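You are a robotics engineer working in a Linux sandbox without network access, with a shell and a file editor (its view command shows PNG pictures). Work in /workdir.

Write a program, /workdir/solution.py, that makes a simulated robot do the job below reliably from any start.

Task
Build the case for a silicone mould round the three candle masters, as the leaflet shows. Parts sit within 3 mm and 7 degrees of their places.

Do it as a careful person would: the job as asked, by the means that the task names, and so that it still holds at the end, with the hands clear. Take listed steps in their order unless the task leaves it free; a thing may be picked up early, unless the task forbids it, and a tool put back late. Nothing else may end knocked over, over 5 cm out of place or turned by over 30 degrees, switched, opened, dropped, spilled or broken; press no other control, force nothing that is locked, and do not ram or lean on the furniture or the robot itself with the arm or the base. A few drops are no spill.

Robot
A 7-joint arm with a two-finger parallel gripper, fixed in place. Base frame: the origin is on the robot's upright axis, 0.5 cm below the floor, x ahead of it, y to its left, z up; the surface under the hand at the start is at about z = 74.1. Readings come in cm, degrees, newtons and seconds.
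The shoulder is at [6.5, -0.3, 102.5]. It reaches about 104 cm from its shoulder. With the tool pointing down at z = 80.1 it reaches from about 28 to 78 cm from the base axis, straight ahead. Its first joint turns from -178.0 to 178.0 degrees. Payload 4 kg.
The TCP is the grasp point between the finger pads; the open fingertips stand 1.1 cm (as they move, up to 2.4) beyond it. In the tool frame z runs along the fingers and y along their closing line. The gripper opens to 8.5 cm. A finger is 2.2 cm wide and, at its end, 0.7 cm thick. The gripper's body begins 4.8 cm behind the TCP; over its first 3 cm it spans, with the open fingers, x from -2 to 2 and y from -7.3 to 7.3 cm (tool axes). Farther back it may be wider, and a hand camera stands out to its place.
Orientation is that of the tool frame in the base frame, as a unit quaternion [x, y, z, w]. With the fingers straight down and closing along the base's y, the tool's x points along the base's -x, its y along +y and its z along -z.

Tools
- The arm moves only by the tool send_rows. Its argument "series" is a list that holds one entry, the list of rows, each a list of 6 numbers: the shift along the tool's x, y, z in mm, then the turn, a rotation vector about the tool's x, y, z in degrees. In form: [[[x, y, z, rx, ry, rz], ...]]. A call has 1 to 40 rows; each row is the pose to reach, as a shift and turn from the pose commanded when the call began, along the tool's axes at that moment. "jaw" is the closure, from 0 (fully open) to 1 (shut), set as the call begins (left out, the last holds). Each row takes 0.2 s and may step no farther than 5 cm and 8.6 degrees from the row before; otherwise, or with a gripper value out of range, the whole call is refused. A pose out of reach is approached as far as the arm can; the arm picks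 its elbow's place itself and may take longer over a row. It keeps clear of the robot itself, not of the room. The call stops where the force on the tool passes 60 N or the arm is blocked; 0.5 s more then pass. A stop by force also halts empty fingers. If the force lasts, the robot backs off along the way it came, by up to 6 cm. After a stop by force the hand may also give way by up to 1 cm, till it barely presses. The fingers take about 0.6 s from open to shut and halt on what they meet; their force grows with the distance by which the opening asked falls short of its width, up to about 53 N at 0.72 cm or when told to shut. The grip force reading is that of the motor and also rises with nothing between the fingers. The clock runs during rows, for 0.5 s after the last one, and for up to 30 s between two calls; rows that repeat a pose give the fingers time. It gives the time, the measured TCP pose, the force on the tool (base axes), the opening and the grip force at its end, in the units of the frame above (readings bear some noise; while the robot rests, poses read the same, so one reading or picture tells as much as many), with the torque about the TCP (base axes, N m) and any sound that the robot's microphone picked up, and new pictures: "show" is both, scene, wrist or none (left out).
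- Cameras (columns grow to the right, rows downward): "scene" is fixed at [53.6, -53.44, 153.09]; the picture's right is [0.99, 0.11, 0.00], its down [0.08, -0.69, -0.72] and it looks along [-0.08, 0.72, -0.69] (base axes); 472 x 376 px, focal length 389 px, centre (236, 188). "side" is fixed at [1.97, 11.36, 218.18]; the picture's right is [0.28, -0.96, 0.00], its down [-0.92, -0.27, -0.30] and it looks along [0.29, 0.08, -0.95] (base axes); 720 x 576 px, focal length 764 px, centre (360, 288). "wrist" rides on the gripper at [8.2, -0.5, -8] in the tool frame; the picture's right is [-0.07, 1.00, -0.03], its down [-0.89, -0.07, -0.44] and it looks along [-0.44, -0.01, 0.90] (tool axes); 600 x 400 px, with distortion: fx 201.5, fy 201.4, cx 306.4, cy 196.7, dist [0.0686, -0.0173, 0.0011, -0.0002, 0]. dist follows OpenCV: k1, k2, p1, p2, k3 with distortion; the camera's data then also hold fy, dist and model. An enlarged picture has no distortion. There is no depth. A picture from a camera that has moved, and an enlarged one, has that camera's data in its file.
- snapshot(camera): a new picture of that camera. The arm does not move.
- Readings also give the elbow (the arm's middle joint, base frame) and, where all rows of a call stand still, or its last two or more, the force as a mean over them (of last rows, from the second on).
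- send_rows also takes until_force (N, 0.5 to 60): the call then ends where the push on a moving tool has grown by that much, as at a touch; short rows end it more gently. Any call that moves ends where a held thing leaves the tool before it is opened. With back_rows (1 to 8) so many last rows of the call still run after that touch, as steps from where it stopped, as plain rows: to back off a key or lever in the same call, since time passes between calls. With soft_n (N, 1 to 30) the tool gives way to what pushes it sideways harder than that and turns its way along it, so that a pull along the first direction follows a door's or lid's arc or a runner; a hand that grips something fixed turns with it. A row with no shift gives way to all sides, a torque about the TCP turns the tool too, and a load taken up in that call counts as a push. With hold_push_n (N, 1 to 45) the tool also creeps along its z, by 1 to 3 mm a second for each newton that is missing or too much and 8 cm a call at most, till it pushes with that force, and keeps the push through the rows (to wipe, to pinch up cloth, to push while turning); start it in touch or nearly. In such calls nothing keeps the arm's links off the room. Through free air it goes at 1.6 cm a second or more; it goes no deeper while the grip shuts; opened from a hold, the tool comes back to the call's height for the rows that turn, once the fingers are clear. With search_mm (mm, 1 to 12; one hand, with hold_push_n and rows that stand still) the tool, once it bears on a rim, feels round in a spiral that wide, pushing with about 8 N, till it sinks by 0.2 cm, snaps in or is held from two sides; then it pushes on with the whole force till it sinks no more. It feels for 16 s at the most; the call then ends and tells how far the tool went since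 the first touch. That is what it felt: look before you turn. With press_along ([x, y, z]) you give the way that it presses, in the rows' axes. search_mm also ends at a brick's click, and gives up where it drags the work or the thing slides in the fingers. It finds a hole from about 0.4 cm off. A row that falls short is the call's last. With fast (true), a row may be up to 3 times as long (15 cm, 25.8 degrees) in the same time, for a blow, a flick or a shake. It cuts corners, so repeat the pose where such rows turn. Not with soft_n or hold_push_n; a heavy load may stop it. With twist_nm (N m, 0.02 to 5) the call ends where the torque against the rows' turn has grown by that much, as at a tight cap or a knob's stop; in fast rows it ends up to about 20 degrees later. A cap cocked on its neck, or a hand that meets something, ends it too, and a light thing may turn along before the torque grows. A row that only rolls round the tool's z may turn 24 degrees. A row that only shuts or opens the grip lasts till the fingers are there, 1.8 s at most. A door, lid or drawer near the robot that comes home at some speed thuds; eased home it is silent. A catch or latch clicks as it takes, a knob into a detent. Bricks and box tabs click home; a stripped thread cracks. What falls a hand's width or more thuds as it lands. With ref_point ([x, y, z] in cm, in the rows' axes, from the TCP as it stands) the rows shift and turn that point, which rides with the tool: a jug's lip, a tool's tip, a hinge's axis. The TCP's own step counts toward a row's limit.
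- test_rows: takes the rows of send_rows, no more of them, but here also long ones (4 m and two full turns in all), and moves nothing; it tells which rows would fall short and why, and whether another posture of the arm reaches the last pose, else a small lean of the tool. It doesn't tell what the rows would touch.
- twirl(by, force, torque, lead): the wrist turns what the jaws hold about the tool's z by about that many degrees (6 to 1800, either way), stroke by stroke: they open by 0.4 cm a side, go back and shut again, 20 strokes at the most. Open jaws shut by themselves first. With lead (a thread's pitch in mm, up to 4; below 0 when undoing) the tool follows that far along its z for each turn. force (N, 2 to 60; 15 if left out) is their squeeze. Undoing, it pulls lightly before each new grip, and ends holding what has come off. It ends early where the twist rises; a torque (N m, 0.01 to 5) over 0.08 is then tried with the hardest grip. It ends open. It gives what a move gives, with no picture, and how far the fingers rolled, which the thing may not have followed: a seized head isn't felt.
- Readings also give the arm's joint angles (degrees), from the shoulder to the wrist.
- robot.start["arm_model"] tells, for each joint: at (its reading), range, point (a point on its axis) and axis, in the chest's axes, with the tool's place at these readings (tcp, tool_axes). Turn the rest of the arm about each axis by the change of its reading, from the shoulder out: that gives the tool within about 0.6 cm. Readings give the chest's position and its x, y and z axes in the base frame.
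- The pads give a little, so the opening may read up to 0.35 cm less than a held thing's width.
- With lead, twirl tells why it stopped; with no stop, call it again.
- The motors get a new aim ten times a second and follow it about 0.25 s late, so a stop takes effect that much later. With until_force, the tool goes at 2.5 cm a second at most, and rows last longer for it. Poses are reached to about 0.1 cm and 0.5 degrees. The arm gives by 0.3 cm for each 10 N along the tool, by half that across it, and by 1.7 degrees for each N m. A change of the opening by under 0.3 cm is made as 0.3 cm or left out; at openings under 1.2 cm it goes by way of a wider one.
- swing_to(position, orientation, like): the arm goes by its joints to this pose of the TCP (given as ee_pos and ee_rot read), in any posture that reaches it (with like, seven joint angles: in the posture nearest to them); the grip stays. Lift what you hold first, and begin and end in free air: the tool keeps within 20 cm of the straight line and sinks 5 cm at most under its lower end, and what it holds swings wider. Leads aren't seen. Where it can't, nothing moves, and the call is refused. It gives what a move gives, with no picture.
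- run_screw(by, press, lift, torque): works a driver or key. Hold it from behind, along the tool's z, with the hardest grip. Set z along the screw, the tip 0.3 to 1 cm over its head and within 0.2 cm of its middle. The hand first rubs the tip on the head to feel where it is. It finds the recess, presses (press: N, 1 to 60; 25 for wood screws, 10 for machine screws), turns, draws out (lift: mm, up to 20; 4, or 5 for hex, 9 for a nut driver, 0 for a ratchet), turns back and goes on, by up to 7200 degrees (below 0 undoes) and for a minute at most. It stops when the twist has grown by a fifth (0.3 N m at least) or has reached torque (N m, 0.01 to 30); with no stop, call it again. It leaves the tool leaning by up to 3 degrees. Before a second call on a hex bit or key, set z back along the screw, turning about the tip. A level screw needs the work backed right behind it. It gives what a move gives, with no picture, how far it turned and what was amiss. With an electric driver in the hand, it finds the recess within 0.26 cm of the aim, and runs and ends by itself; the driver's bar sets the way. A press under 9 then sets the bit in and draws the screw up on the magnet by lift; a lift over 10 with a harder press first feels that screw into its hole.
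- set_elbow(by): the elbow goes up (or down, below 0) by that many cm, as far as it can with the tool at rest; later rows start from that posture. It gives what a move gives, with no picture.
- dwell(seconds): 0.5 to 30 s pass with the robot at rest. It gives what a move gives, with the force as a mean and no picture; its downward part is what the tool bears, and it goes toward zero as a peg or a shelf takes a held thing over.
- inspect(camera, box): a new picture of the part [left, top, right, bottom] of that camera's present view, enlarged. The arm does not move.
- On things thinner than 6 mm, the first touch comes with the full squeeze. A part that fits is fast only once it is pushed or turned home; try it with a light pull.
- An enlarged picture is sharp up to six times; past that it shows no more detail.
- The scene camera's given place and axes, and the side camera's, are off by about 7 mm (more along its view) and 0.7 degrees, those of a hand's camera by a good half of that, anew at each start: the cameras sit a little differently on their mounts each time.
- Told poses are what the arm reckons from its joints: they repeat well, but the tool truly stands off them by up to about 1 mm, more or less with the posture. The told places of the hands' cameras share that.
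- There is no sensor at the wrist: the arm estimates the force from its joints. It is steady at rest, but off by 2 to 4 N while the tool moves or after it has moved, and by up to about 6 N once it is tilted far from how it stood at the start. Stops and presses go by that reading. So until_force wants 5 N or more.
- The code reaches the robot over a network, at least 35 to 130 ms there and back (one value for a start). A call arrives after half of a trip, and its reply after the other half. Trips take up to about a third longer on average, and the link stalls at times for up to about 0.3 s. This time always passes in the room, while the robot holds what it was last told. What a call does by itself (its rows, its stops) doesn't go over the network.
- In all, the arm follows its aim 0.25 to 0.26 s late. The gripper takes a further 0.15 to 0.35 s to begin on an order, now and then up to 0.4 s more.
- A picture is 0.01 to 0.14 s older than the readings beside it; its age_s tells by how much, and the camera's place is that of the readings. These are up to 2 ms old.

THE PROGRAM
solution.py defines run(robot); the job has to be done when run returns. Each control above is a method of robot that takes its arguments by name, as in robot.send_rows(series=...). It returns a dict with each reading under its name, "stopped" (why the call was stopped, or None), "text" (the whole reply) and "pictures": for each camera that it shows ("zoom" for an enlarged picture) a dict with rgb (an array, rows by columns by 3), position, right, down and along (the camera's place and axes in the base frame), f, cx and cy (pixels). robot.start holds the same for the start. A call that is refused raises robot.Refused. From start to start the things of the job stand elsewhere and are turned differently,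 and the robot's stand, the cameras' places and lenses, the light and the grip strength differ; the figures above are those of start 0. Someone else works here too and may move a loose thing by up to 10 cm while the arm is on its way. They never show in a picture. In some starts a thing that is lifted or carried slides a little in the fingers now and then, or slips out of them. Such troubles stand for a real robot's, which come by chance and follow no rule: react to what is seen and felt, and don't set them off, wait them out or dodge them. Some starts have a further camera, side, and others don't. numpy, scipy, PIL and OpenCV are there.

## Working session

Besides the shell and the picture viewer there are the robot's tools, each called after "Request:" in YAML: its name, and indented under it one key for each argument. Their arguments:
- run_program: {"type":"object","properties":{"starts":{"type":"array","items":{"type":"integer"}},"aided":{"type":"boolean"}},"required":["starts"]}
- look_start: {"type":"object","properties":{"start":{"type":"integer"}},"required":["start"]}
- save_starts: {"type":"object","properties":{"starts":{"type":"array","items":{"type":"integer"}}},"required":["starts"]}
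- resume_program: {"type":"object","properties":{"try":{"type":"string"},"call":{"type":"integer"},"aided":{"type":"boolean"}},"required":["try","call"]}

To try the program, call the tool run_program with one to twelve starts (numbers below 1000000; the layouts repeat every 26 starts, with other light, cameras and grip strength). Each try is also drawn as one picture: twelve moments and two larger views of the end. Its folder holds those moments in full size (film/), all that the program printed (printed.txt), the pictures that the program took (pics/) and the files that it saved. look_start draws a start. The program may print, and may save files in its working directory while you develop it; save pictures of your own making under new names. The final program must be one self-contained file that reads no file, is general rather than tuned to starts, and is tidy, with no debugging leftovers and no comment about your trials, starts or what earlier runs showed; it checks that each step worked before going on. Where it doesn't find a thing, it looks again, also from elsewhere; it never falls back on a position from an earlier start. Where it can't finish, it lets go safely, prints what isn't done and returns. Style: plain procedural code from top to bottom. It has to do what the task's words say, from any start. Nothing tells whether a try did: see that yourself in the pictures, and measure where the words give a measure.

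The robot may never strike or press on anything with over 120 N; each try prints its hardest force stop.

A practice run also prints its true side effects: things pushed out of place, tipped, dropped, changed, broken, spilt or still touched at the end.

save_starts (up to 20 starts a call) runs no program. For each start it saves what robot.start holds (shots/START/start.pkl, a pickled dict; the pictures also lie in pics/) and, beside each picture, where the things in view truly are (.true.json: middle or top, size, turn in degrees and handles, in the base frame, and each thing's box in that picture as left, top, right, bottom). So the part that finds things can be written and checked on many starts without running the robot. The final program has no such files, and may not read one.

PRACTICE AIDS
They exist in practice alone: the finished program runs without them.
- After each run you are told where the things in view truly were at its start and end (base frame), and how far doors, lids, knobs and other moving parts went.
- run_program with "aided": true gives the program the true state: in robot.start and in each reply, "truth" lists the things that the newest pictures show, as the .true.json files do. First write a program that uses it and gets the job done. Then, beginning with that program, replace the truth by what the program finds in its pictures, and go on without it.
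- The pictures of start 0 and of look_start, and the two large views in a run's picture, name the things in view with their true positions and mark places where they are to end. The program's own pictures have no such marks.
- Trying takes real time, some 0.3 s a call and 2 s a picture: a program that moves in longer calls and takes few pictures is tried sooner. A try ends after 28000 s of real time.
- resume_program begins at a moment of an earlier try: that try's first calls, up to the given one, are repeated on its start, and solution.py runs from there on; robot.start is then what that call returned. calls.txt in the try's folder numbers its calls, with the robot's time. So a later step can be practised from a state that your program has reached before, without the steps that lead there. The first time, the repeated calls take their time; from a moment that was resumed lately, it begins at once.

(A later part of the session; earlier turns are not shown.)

View /workdir/pics/m1.png

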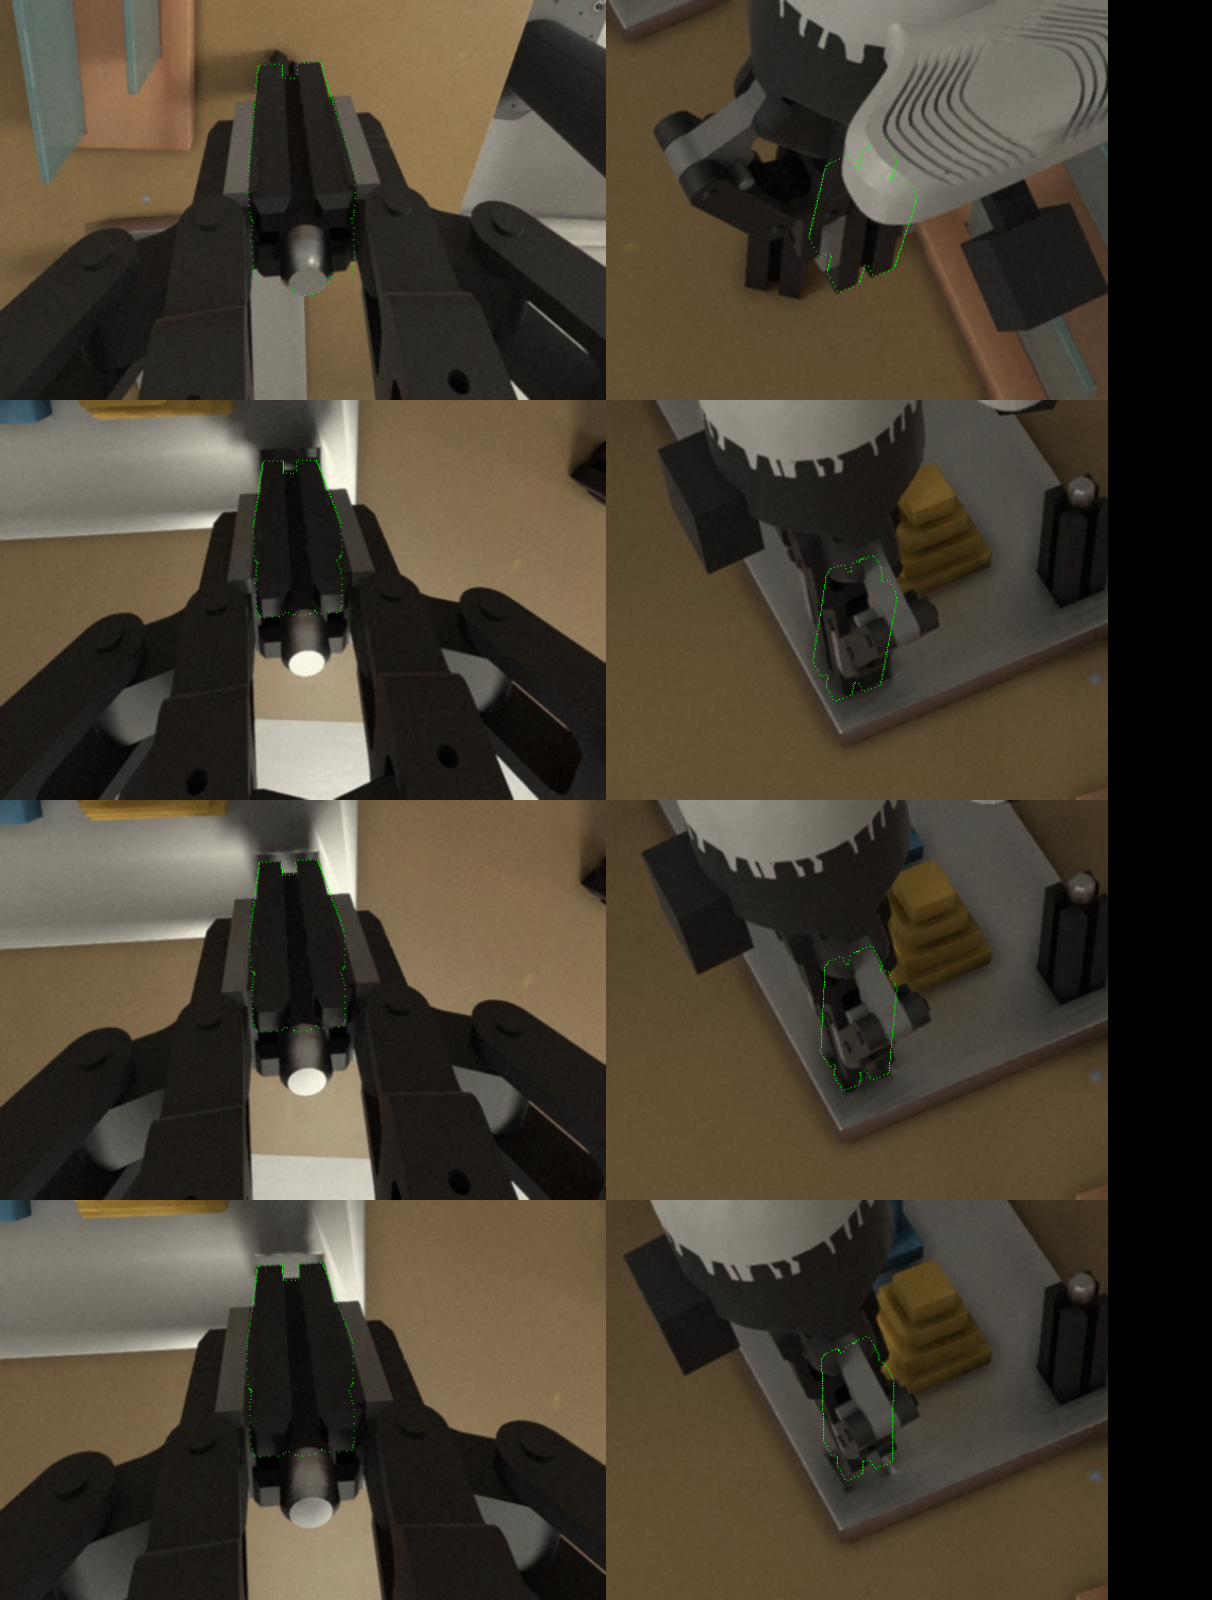

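```bash
cd /workdir && wc -l src/*.py && cat src/75_handle.py
```

```text
   16 src/10_head.py
  174 src/20_geometry.py
  191 src/30_motion.py
   87 src/40_pictures.py
   69 src/45_colour.py
  117 src/50_fit.py
  118 src/55_plate.py
  107 src/60_find.py
   55 src/62_leaflet.py
   31 src/63_fallen.py
  131 src/65_survey.py
  171 src/68_review.py
  345 src/70_plan.py
  309 src/75_handle.py
   48 src/90_run.py
 1969 total
# ---------------------------------------------------------------- handling

def holding(w):
    return bool(w.held is not None and w.gap > 0.4 * w.grip.width and w.reply["gripper_force"] > 10)


def rise(w):
    """Draws the hand up till it, and what it holds, is clear of the things under it, and then away from the wall."""
    cloud = obstacles(w)
    top = cloud[norm(cloud[:, :2] - w.aim[:2, 3], axis=1) < 8, 2].max(initial=0)
    lowest = moved(w.aim, (0, 0, fingertip(0)))[2]
    if w.held is not None:
        lowest = min(lowest, skin(w, w.held)[:, 2].min())
    by = max(clear_level(w), top + 2) - lowest
    if by > 0.3:
        glide(w, [within_reach(w, raised(w.aim, step), STRETCH) for step in (min(by, 3.5), by)], speed=8)
    if not np.allclose(off_wall(w, w.aim), w.aim):
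        glide(w, [off_wall(w, w.aim)], speed=8)


def let_go(w, gap):
    """Opens the fingers so far, draws the hand up and opens it fully."""
    w.held = None
    set_gap(w, gap)
    rise(w)
    set_gap(w, FULL_GAP)


def still_there(w, thing):
    """Whether the hand camera shows the thing where the fingers are about to meet it."""
    return shown_in(w, thing, [take_picture(w, corners_of(w, thing))])


def pick_up(w, plan):
    """Takes the part and lifts it. False if it is not well in the hand then."""
    part, grip = plan.part, plan.grip
    if not travel(w, plan.pick.way[2]) or not confirm(w, part, look_at(w, part)) or in_place(part):
        return False
    pick = best_pick(w, part, grip, surroundings(w, part, part.pose))
    if np.isinf(pick.cost):
        return False
    down, lifted, high = pick.way
    if norm(turn_of(inv(w.aim) @ high)) > 10 and not travel(w, high):
        return False
    set_gap(w, pick.gap)
    if glide(w, [high, lifted, down], until_force=12) and still_there(w, part):
        set_gap(w, 0)
        w.held, w.grip = part, grip
        clear = within_reach(w, raised(lifted, 0.6 * (high - lifted)[2, 3]), STRETCH)
        if abs(w.gap - grip.width) < 0.3 + 0.2 * grip.width and holding(w):
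            if glide(w, [lifted, clear, high], speed=8) and holding(w) and measure_grip(w):
                rise(w)
                return holding(w)
            if holding(w):
                glide(w, [clear, lifted, down], until_force=7)
    LOG('GRASP FAILED', w.reply["stopped"], w.gap, w.tool[2, 3] - down[2, 3])
    let_go(w, pick.gap)
    return False


def show_face(w):
    """Rolls the hand where both cameras see a held panel edge-on. Gives the pose to roll back to, or None."""
    sight = w.aim[:3, 3] - w.robot.start["pictures"]["scene"]["position"]
    if w.grip.width > 1 or abs(w.aim[:3, 1] @ sight) > 0.33 * norm(sight):
        return None
    cloud = obstacles(w)
    for up, roll in product((1.5, 3.5), (15, -15, 25, -25, 35, -35, 50, -50, 70, -70)):
        way = [within_reach(w, raised(w.aim, up), STRETCH) @ frame(turn=(0, 0, k * roll / 4)) for k in range(5)]
        if abs(way[-1][:3, 1] @ sight) > 0.4 * norm(sight) and all(
                posture(w, pose) is not None and load_clearance(w, pose, cloud) > 1 for pose in way[1:]):
            glide(w, [way[0], way[-1]], until_force=10)
            return way[0]
    return None


def measure_grip(w, error=np.eye(4)):
    """Measures how the held part sits in the fingers, where it may have slid. False if it is not made out.

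    The error is how far off the hand sees the things on the table.
    """
    part, best = w.held, None
    unrolled = show_face(w)
    pictures = look_at(w, part)
    for picture in pictures[1:]:
        picture.told = error @ picture.told
    across = np.abs(w.grip.pose[1, :3]).round()
    square = abs(w.gap + 0.05 - w.grip.width) < 0.12
    loose = np.r_[0.6 - 0.54 * across, 1 + 4 * np.maximum(across, not square)]
    slides = product((0, 0.6, 1.4, 2.4), (0, 10, -10), (0,) if square else (0, 10, -10))
    trials = [(0, 0, 0, (0.06,) * 3 + (0.5,) * 3, (8, 5, 4))]
    trials += [(*slide, loose, (32, 22, 15, 10, 7, 5, 4)) for slide in slides]
    pads = w.tool @ frame((0, 0, fingertip(w.gap) - 0.8))
    for sag, pivot, twist, spread, reaches in trials:
        guess = pads @ frame(turn=(0, pivot, 0)) @ inv(pads) @ w.tool @ w.grip.pose @ upright((0, 0, 0), twist)
        result = fit_pose(w, part.kind, raised(guess, -sag), pictures, all_but(w, part), spread, reaches)
        turned = norm(turn_of(inv(w.tool @ w.grip.pose) @ result.pose))
        result.merit = result.on_edge.sum() / (result.in_view.sum() + 10) - min(turned, 6) / 100
        if best is None or result.merit > best.merit + 0.03:
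            best = result
        if best.merit > 0.8 and spread is loose:
            break
    d = inv(w.tool @ w.grip.pose) @ best.pose; LOG('hold', 'SLID' if norm(d[:3, 3]) > .25 else '', d[:3, 3], turn_of(d), best.on_edge, best.in_view, 'rolled' if unrolled is not None else '')
    if best.merit > 0.45:
        w.grip.pose, part.pose = inv(w.tool) @ best.pose, best.pose
    if unrolled is not None and holding(w):
        glide(w, [unrolled], until_force=10)
    return best.merit > 0.45 and holding(w)


def measure_base(w, base):
    """How far off the hand sees the thing that is to take the held part; None if that has been moved."""
    if base is None:
        return np.eye(4)
    seen = fit_pose(w, base.kind, base.pose, [take_picture(w, corners_of(w, base), 1.0)], all_but(w, base),
                    (0.1, 0.1, 0.04, 0.02, 0.02, 0.2), (6, 4, 3))
    LOG('base', seen.values[[0, 1, 2, 5]], seen.on_edge, seen.in_view)
    if seen.share > 0.6:
        return seen.pose @ inv(base.pose)
    return np.eye(4) if confirm(w, base, look_at(w, base)) else None


def line_up(w, rest, turn):
    """Brings the held part right over its rest. Gives the part's pose in the rest, or None."""
    goal = pose_of(rest) @ turn
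    for _ in range(5):
        hover = raised(goal, rest.depth + HOVER) @ inv(w.grip.pose)
        arrived = glide(w, [hover], until_force=10)
        if not arrived and holding(w):
            glide(w, [raised(w.aim, 1.0)])
        error = measure_base(w, rest.base) if holding(w) else None
        if error is None or not measure_grip(w, error):
            return None
        goal = error @ pose_of(rest) @ turn
        correction = inv(hover) @ raised(goal, rest.depth + HOVER) @ inv(w.grip.pose)
        if arrived and norm(correction[:3, 3]) < 0.25 and norm(turn_of(correction)) < 2:
            return goal
        if np.isinf(best_put(w, w.held, w.grip, rest, surroundings(w, w.held, goal)).cost):
            return None
    return None


def put_down(w, rest):
    """Sets the held part into a rest and lets go. False if it is not seen there afterwards."""
    part = w.held
    put = best_put(w, part, w.grip, rest, surroundings(w, part, pose_of(rest)))
    if np.isinf(put.cost):
        return False
    if not travel(w, put.way[2]) or not holding(w):
        w.failed_holds += [put.way[0]] * (3 if holding(w) else 0)
        return False
    for attempt, nudge in enumerate(((0, 0), (0, 0.12), (0, -0.12), (0.12, 0), (-0.12, 0), (0, 0.26), (0, -0.26))):
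        goal = line_up(w, rest, put.turn)
        if goal is None:
            return False
        aim = goal @ frame((*nudge, 0)) @ inv(w.grip.pose)
        glide(w, [raised(aim, rest.depth + HOVER / 2)], speed=3, until_force=7)
        glide(w, [raised(aim, -0.6)], speed=2, until_force=7)
        LOG('down', (w.reply["stopped"] or '')[:30], (inv(goal) @ part.pose)[:3, 3], w.reply["force"], w.gap)
        if holding(w) and 0.2 < part.pose[2, 3] - goal[2, 3] < min(rest.depth - 0.35, 0.7 * rest.depth):
            glide(w, [raised(aim, -0.6)], speed=2, until_force=15)
            LOG('PUSH', (inv(goal) @ part.pose)[:3, 3])
        if not holding(w):
            return False
        home = part.pose[2, 3] - goal[2, 3] < (HOVER if rest.base is None else 0.35 + 0.05 * min(attempt, 4))
        if home and (attempt > 2 or shown_in(w, part, look_at(w, part))):
            part.pose = pose_of(rest) @ put.turn
            let_go(w, put.gap)
            return confirm(w, part, look_at(w, part))
    w.failed_holds += [put.way[0]] * (0 if rest.base is w.plate else 3)
    return False


def slide_along(w, plan):
    """Sets the fingertips on a lying part and slides it. False if it is not seen where it should be then."""
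    part, (high, near, *path) = plan.part, plan.way
    if not travel(w, high) or not confirm(w, part, look_at(w, part)):
        return False
    set_gap(w, plan.gap)
    if (glide(w, [high, near, path[0]], until_force=12) and still_there(w, part)
            and not glide(w, [raised(path[0], -2)], speed=1, until_force=6)):
        sunk = w.tool[2, 3] - path[0][2, 3] - 0.3
        glide(w, [raised(path[0], sunk)])
        LOG('press', sunk, w.reply["force"])
        glide(w, [raised(pose, sunk) for pose in path[1:]], speed=4, until_force=20)
        LOG('pressed', w.reply["stopped"], w.reply["force"])
        part.pose = plan.goal
    let_go(w, plan.gap)
    return confirm(w, part, look_at(w, part))


def pull_plate(w):
    """Takes the plate by its middle peg, or by the master on it, and draws it to where its seats are in reach."""
    way = plan_pull(w)
    if way is None or not travel(w, way[0]):
        return
    set_gap(w, PULL_GAP)
    if glide(w, way[:3], until_force=12) and still_there(w, w.plate):
        set_gap(w, 0)
        if w.gap > 0.5:
            glide(w, way[3:], until_force=25)
            LOG('PULL', w.gap, (way[3] - way[2])[:3, 3], w.reply["stopped"], w.reply["force"])
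            set_pose(w, w.plate, frame((*(w.tool - way[2])[:2, 3], 0)) @ w.plate.pose)
    let_go(w, PULL_GAP)
    review(w, w.plate.pose[:3, 3])


def carry_out(w, plan):
    """Makes one planned move of a part. False if anything went amiss."""
    if plan.rest is None:
        return slide_along(w, plan)
    if plan.part is not w.held and not pick_up(w, plan):
        w.failed_holds.append(plan.pick.way[0])
        return False
    return put_down(w, plan.rest)


def set_aside(w):
    """Lowers the held part on to a free spot, however it is held, and lets go."""
    spot = free_spot(w, w.held)
    travel(w, hand_pose(np.r_[spot[:2], clear_level(w) + 12], bearing(w, spot)))
    if holding(w):
        glide(w, [raised(w.aim, spot[2] - w.aim[2, 3])], until_force=7)
    let_go(w, w.grip.width + 1)


# ---------------------------------------------------------------- the job

def plan_room(w, parts, seat):
    """Moves that take a loose neighbour away from these parts and their seat."""
    wanted = np.vstack([skin(w, part) for part in parts] + [pose_of(seat)[:3, 3]])
    plans = []
    for other in things_of(w, *COUNTS):
        if other.kind != seat.kind and not (other.lost or in_place(other)) and distance_to(w, other, wanted).min() < 9:
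            rests = [rest for rest in table_rests(w, other) + slot_rests(w, other)
                     if distance_to(w, SimpleNamespace(kind=other.kind, pose=pose_of(rest)), wanted).min() > 10]
            plans.append(plan_move(w, other, rests))
    return plans


def next_move(w, seat, regrasp):
    """The best move towards filling this seat, or None.

    A part that was begun with comes first. Where no part can be taken, a loose neighbour is moved away.
    """
    parts = [part for part in things_of(w, seat.kind) if not in_place(part)]
    parts = [part for part in parts if part is w.held] or [part for part in parts if part.begun] or parts
    parts = [part for part in parts if not part.lost] or [part for part in parts if seek(w, part)]
    plans = [] if regrasp else [plan_move(w, part, [seat]) for part in parts]
    if all(plan.cost > 25 for plan in plans):
        plans += [plan_detour(w, part, seat) for part in parts]
    if parts and w.held is None and all(np.isinf(plan.cost) for plan in plans):
        plans = plan_room(w, parts, seat)
    plans = [plan for plan in plans if np.isfinite(plan.cost)]
    return min(plans, key=lambda plan: plan.cost + norm(plan.part.pose[:3, 3] - w.shoulder) / 20, default=None)


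def fill(w, seat):
    """Brings a part into this seat, looking round and trying again after each setback. False if it gave up."""
    stuck = 0
    for _ in range(16):
        if not seek(w, w.plate):
            return False
        if w.held is None and not seats_in_reach(w):
            pull_plate(w)
        plan = next_move(w, seat, regrasp=stuck > 1) if stuck < 4 else None
        LOG('==', seat.kind, w.reply['time_s'], plan and SAY(plan, seat))
        if plan is None and w.held is None:
            return False
        part = plan.part if plan else w.held
        part.begun = True
        went_well = plan and carry_out(w, plan)
        if plan and holding(w):
            rise(w)
            base = plan.rest.base
            if base is not None and base.lost:
                review(w, base.pose[:3, 3])
            else:
                stuck += 1
            continue
        if holding(w):
            set_aside(w)
        elif w.held is not None:
            LOG('LOST', w.reply["stopped"], w.gap)
            let_go(w, w.grip.width + 1)
        stuck = 0
        if not went_well or (plan.rest is seat and not in_place(part)):
            part.lost = True
            review(w, part.pose[:3, 3])
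        if in_place(part):
            return True
    return False


def build(w):
    """Fills the seats in their order, then looks the case over and mends what is amiss."""
    for _ in range(2 * len(w.seats)):
        if not open_seats(w):
            review(w, w.plate.pose[:3, 3])
        if not open_seats(w) or not fill(w, open_seats(w)[0]):
            return


def withdraw(w):
    """Sets down whatever is still held, and takes the hand back to where it began."""
    if w.held is not None:
        set_aside(w)
    travel(w, w.home)
```

```bash
cd /workdir && cat dev/t33.py && cat dev/rec.py dev/h4.py dev/mk.sh dev/final.sh dev/sum.sh dev/lg.sh
```

```text
# replays measure_grip: t33.py RUN n n ... ; prints believed centre/yaw/tilt
from t14 import *
import lib
ims=[]
for n in map(int,sys.argv[2:]):
    w,P,err=state(sys.argv[1],n); lib.look_at=lambda *a:P; lib.show_face=lambda w:None; t0=time.time()
    measure_grip(w,err); p=w.held.pose
    print(n,w.gap,w.grip.width,moved(p,centre_of(w,w.held.kind)),heading(p[:3,0]),np.degrees(np.arccos(p[2,2])),'%.1fs'%(time.time()-t0))
    for k in P: ims.append(cv2.resize(draw(w,k,[w.held]),None,fx=400/k.rgb.shape[0],fy=400/k.rgb.shape[0],interpolation=cv2.INTER_AREA))
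mont(ims,'pics/m1.png',2)

# ---- development harness: records every call
import pickle, time, traceback
class Rec:
    def __init__(s, robot):
        s.r=robot; s.start=robot.start; s.Refused=robot.Refused; s.log=[]
    def __getattr__(s,n):
        def f(**k):
            try: r=getattr(s.r,n)(**k)
            except s.Refused as e:
                s.log.append((n,k,str(e))); raise
            q=dict(r); q['pictures']={c:{**p,'rgb':None} for c,p in r.get('pictures',{}).items()}
            s.log.append((n,k,q)); return r
        return f
    def save(s): pickle.dump((s.start,s.log),open('log.pkl','wb'))

np.set_printoptions(precision=2,suppress=True,linewidth=250)
LOGF=open('log.txt','w')
def LOG(*a): print('[%d]'%len(ROB.log),*[round(float(x),2) if isinstance(x,float) else x for x in a],file=LOGF,flush=True)
def dump(w,name='w.pkl'):
    d={k:v for k,v in vars(w).items() if k not in('robot','shapes')}
    d['robot']=SimpleNamespace(start={**w.robot.start})
    pickle.dump(d,open(name,'wb')); return ''
def SAY(pl,seat):
    if pl.rest is None: return 'cost %.0f SLIDE %s yaw %.0f tilt %.0f gap %.1f'%(pl.cost,(pl.way[-1]-pl.way[2])[:2,3],turn_of(pl.way[-1]@inv(pl.way[2]))[2],np.degrees(np.arcsin(pl.way[0][2,0])),pl.gap)
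    g=inv(pl.grip.pose); t=lambda p:np.degrees(np.arcsin(p[2,:2])).round()
    return 'cost %.0f pick %s put %s x%.1f w%.1f r%.0f -> %s'%(pl.cost,t(pl.pick.way[0]) if hasattr(pl.pick,'way') else 'held',t(pl.put.way[0]),g[0,3],pl.grip.width,norm((pl.part.pose[:3,3]-W.shoulder)[:2]),'seat' if pl.rest is seat else ('SLOT' if pl.rest.base else 'TABLE')+str(pose_of(pl.rest)[2,:3]))
KNOWN=[]
def spy(w):
    if not KNOWN: return
    for c in ('side','scene'):
        if c in w.robot.start['pictures']: break
    for t in w.robot.snapshot(camera=c).get('truth') or []:
        if not any(k['name']==t['name'] and norm(np.subtract(k['centre'],t['centre']))<.25 for k in KNOWN):
            KNOWN.append(t); z=t['foot_top_z'][0]-w.plate.pose[2,3]
            if t['name'] not in('leaflet','white tray') and (t['tilt']>1 or z<.65): LOG('TRUTH',t['name'],t['centre'],t['yaw'],t['tilt'],'z0 %.1f'%z)
_run,_mw,_rv=run,make_world,review
def make_world(robot):
    global W
    W=_mw(robot); return W
def review(w,place,half=17.0):
    LOG('REVIEW',place); dump(w,'wr%d.pkl'%len(ROB.log)); _rv(w,place,half); spy(w)
def run(robot):
    global ROB
    ROB=Rec(robot); KNOWN.extend(robot.start.get('truth') or [])
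    try: _run(ROB)
    finally: ROB.save(); dump(W)
_mg0=measure_grip; HOLDS=[]
def measure_grip(w,error=np.eye(4)):
    import copy
    HOLDS.append((len(ROB.log),copy.deepcopy((w.things,w.held,w.grip)),error)); pickle.dump(HOLDS,open('holds.pkl','wb')); return _mg0(w,error)
#!/bin/bash
cd /workdir; cat src/*.py "$@" > solution.py; python3 -m py_compile solution.py && wc -l solution.py
#!/bin/bash
# builds the clean solution.py: src without the LOG lines
cd /workdir; cat src/*.py | grep -v "LOG(" > solution.py; python3 -m py_compile solution.py && wc -l solution.py
awk 'length>120{print "long line",NR,length}' solution.py; python3 -m pyflakes solution.py 2>/dev/null
#!/bin/bash
# notable events of runs: dev/sum.sh 016 [start]
for d in /workdir/runs/$1_start${2:-*}; do echo "=== $(basename $d)"; grep -E "touch False|\['wrist'\]|==|LOST|FAILED|REVIEW|search|TRUTH|SLID|PUSH|PULL" $d/log.txt | grep -vE "cost [1-9] pick \[|TRUTH panel block" | sed 's/; the commanded pose is now the measured one//; s/stopped in row/row/; s/candle master//; s/array//g; s/the held thing left the tool/SLIP/; s/  */ /g' | cut -c1-125 | head -${3:-22}; done
#!/bin/bash
# dev/lg.sh RUNDIR a b : log lines between call indices
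awk -F'[][]' -v a=$2 -v b=$3 '$2+0>=a && $2+0<=b' /workdir/runs/$1/log.txt | sed -E 's/; the commanded pose.*//; s/stopped in row [0-9]+: the f[a-z ]*/STOP /; s/array//g; s/  */ /g; s/\[ /[/g; s/ \]/]/g; s/\b0\././g' | cut -c1-125
```

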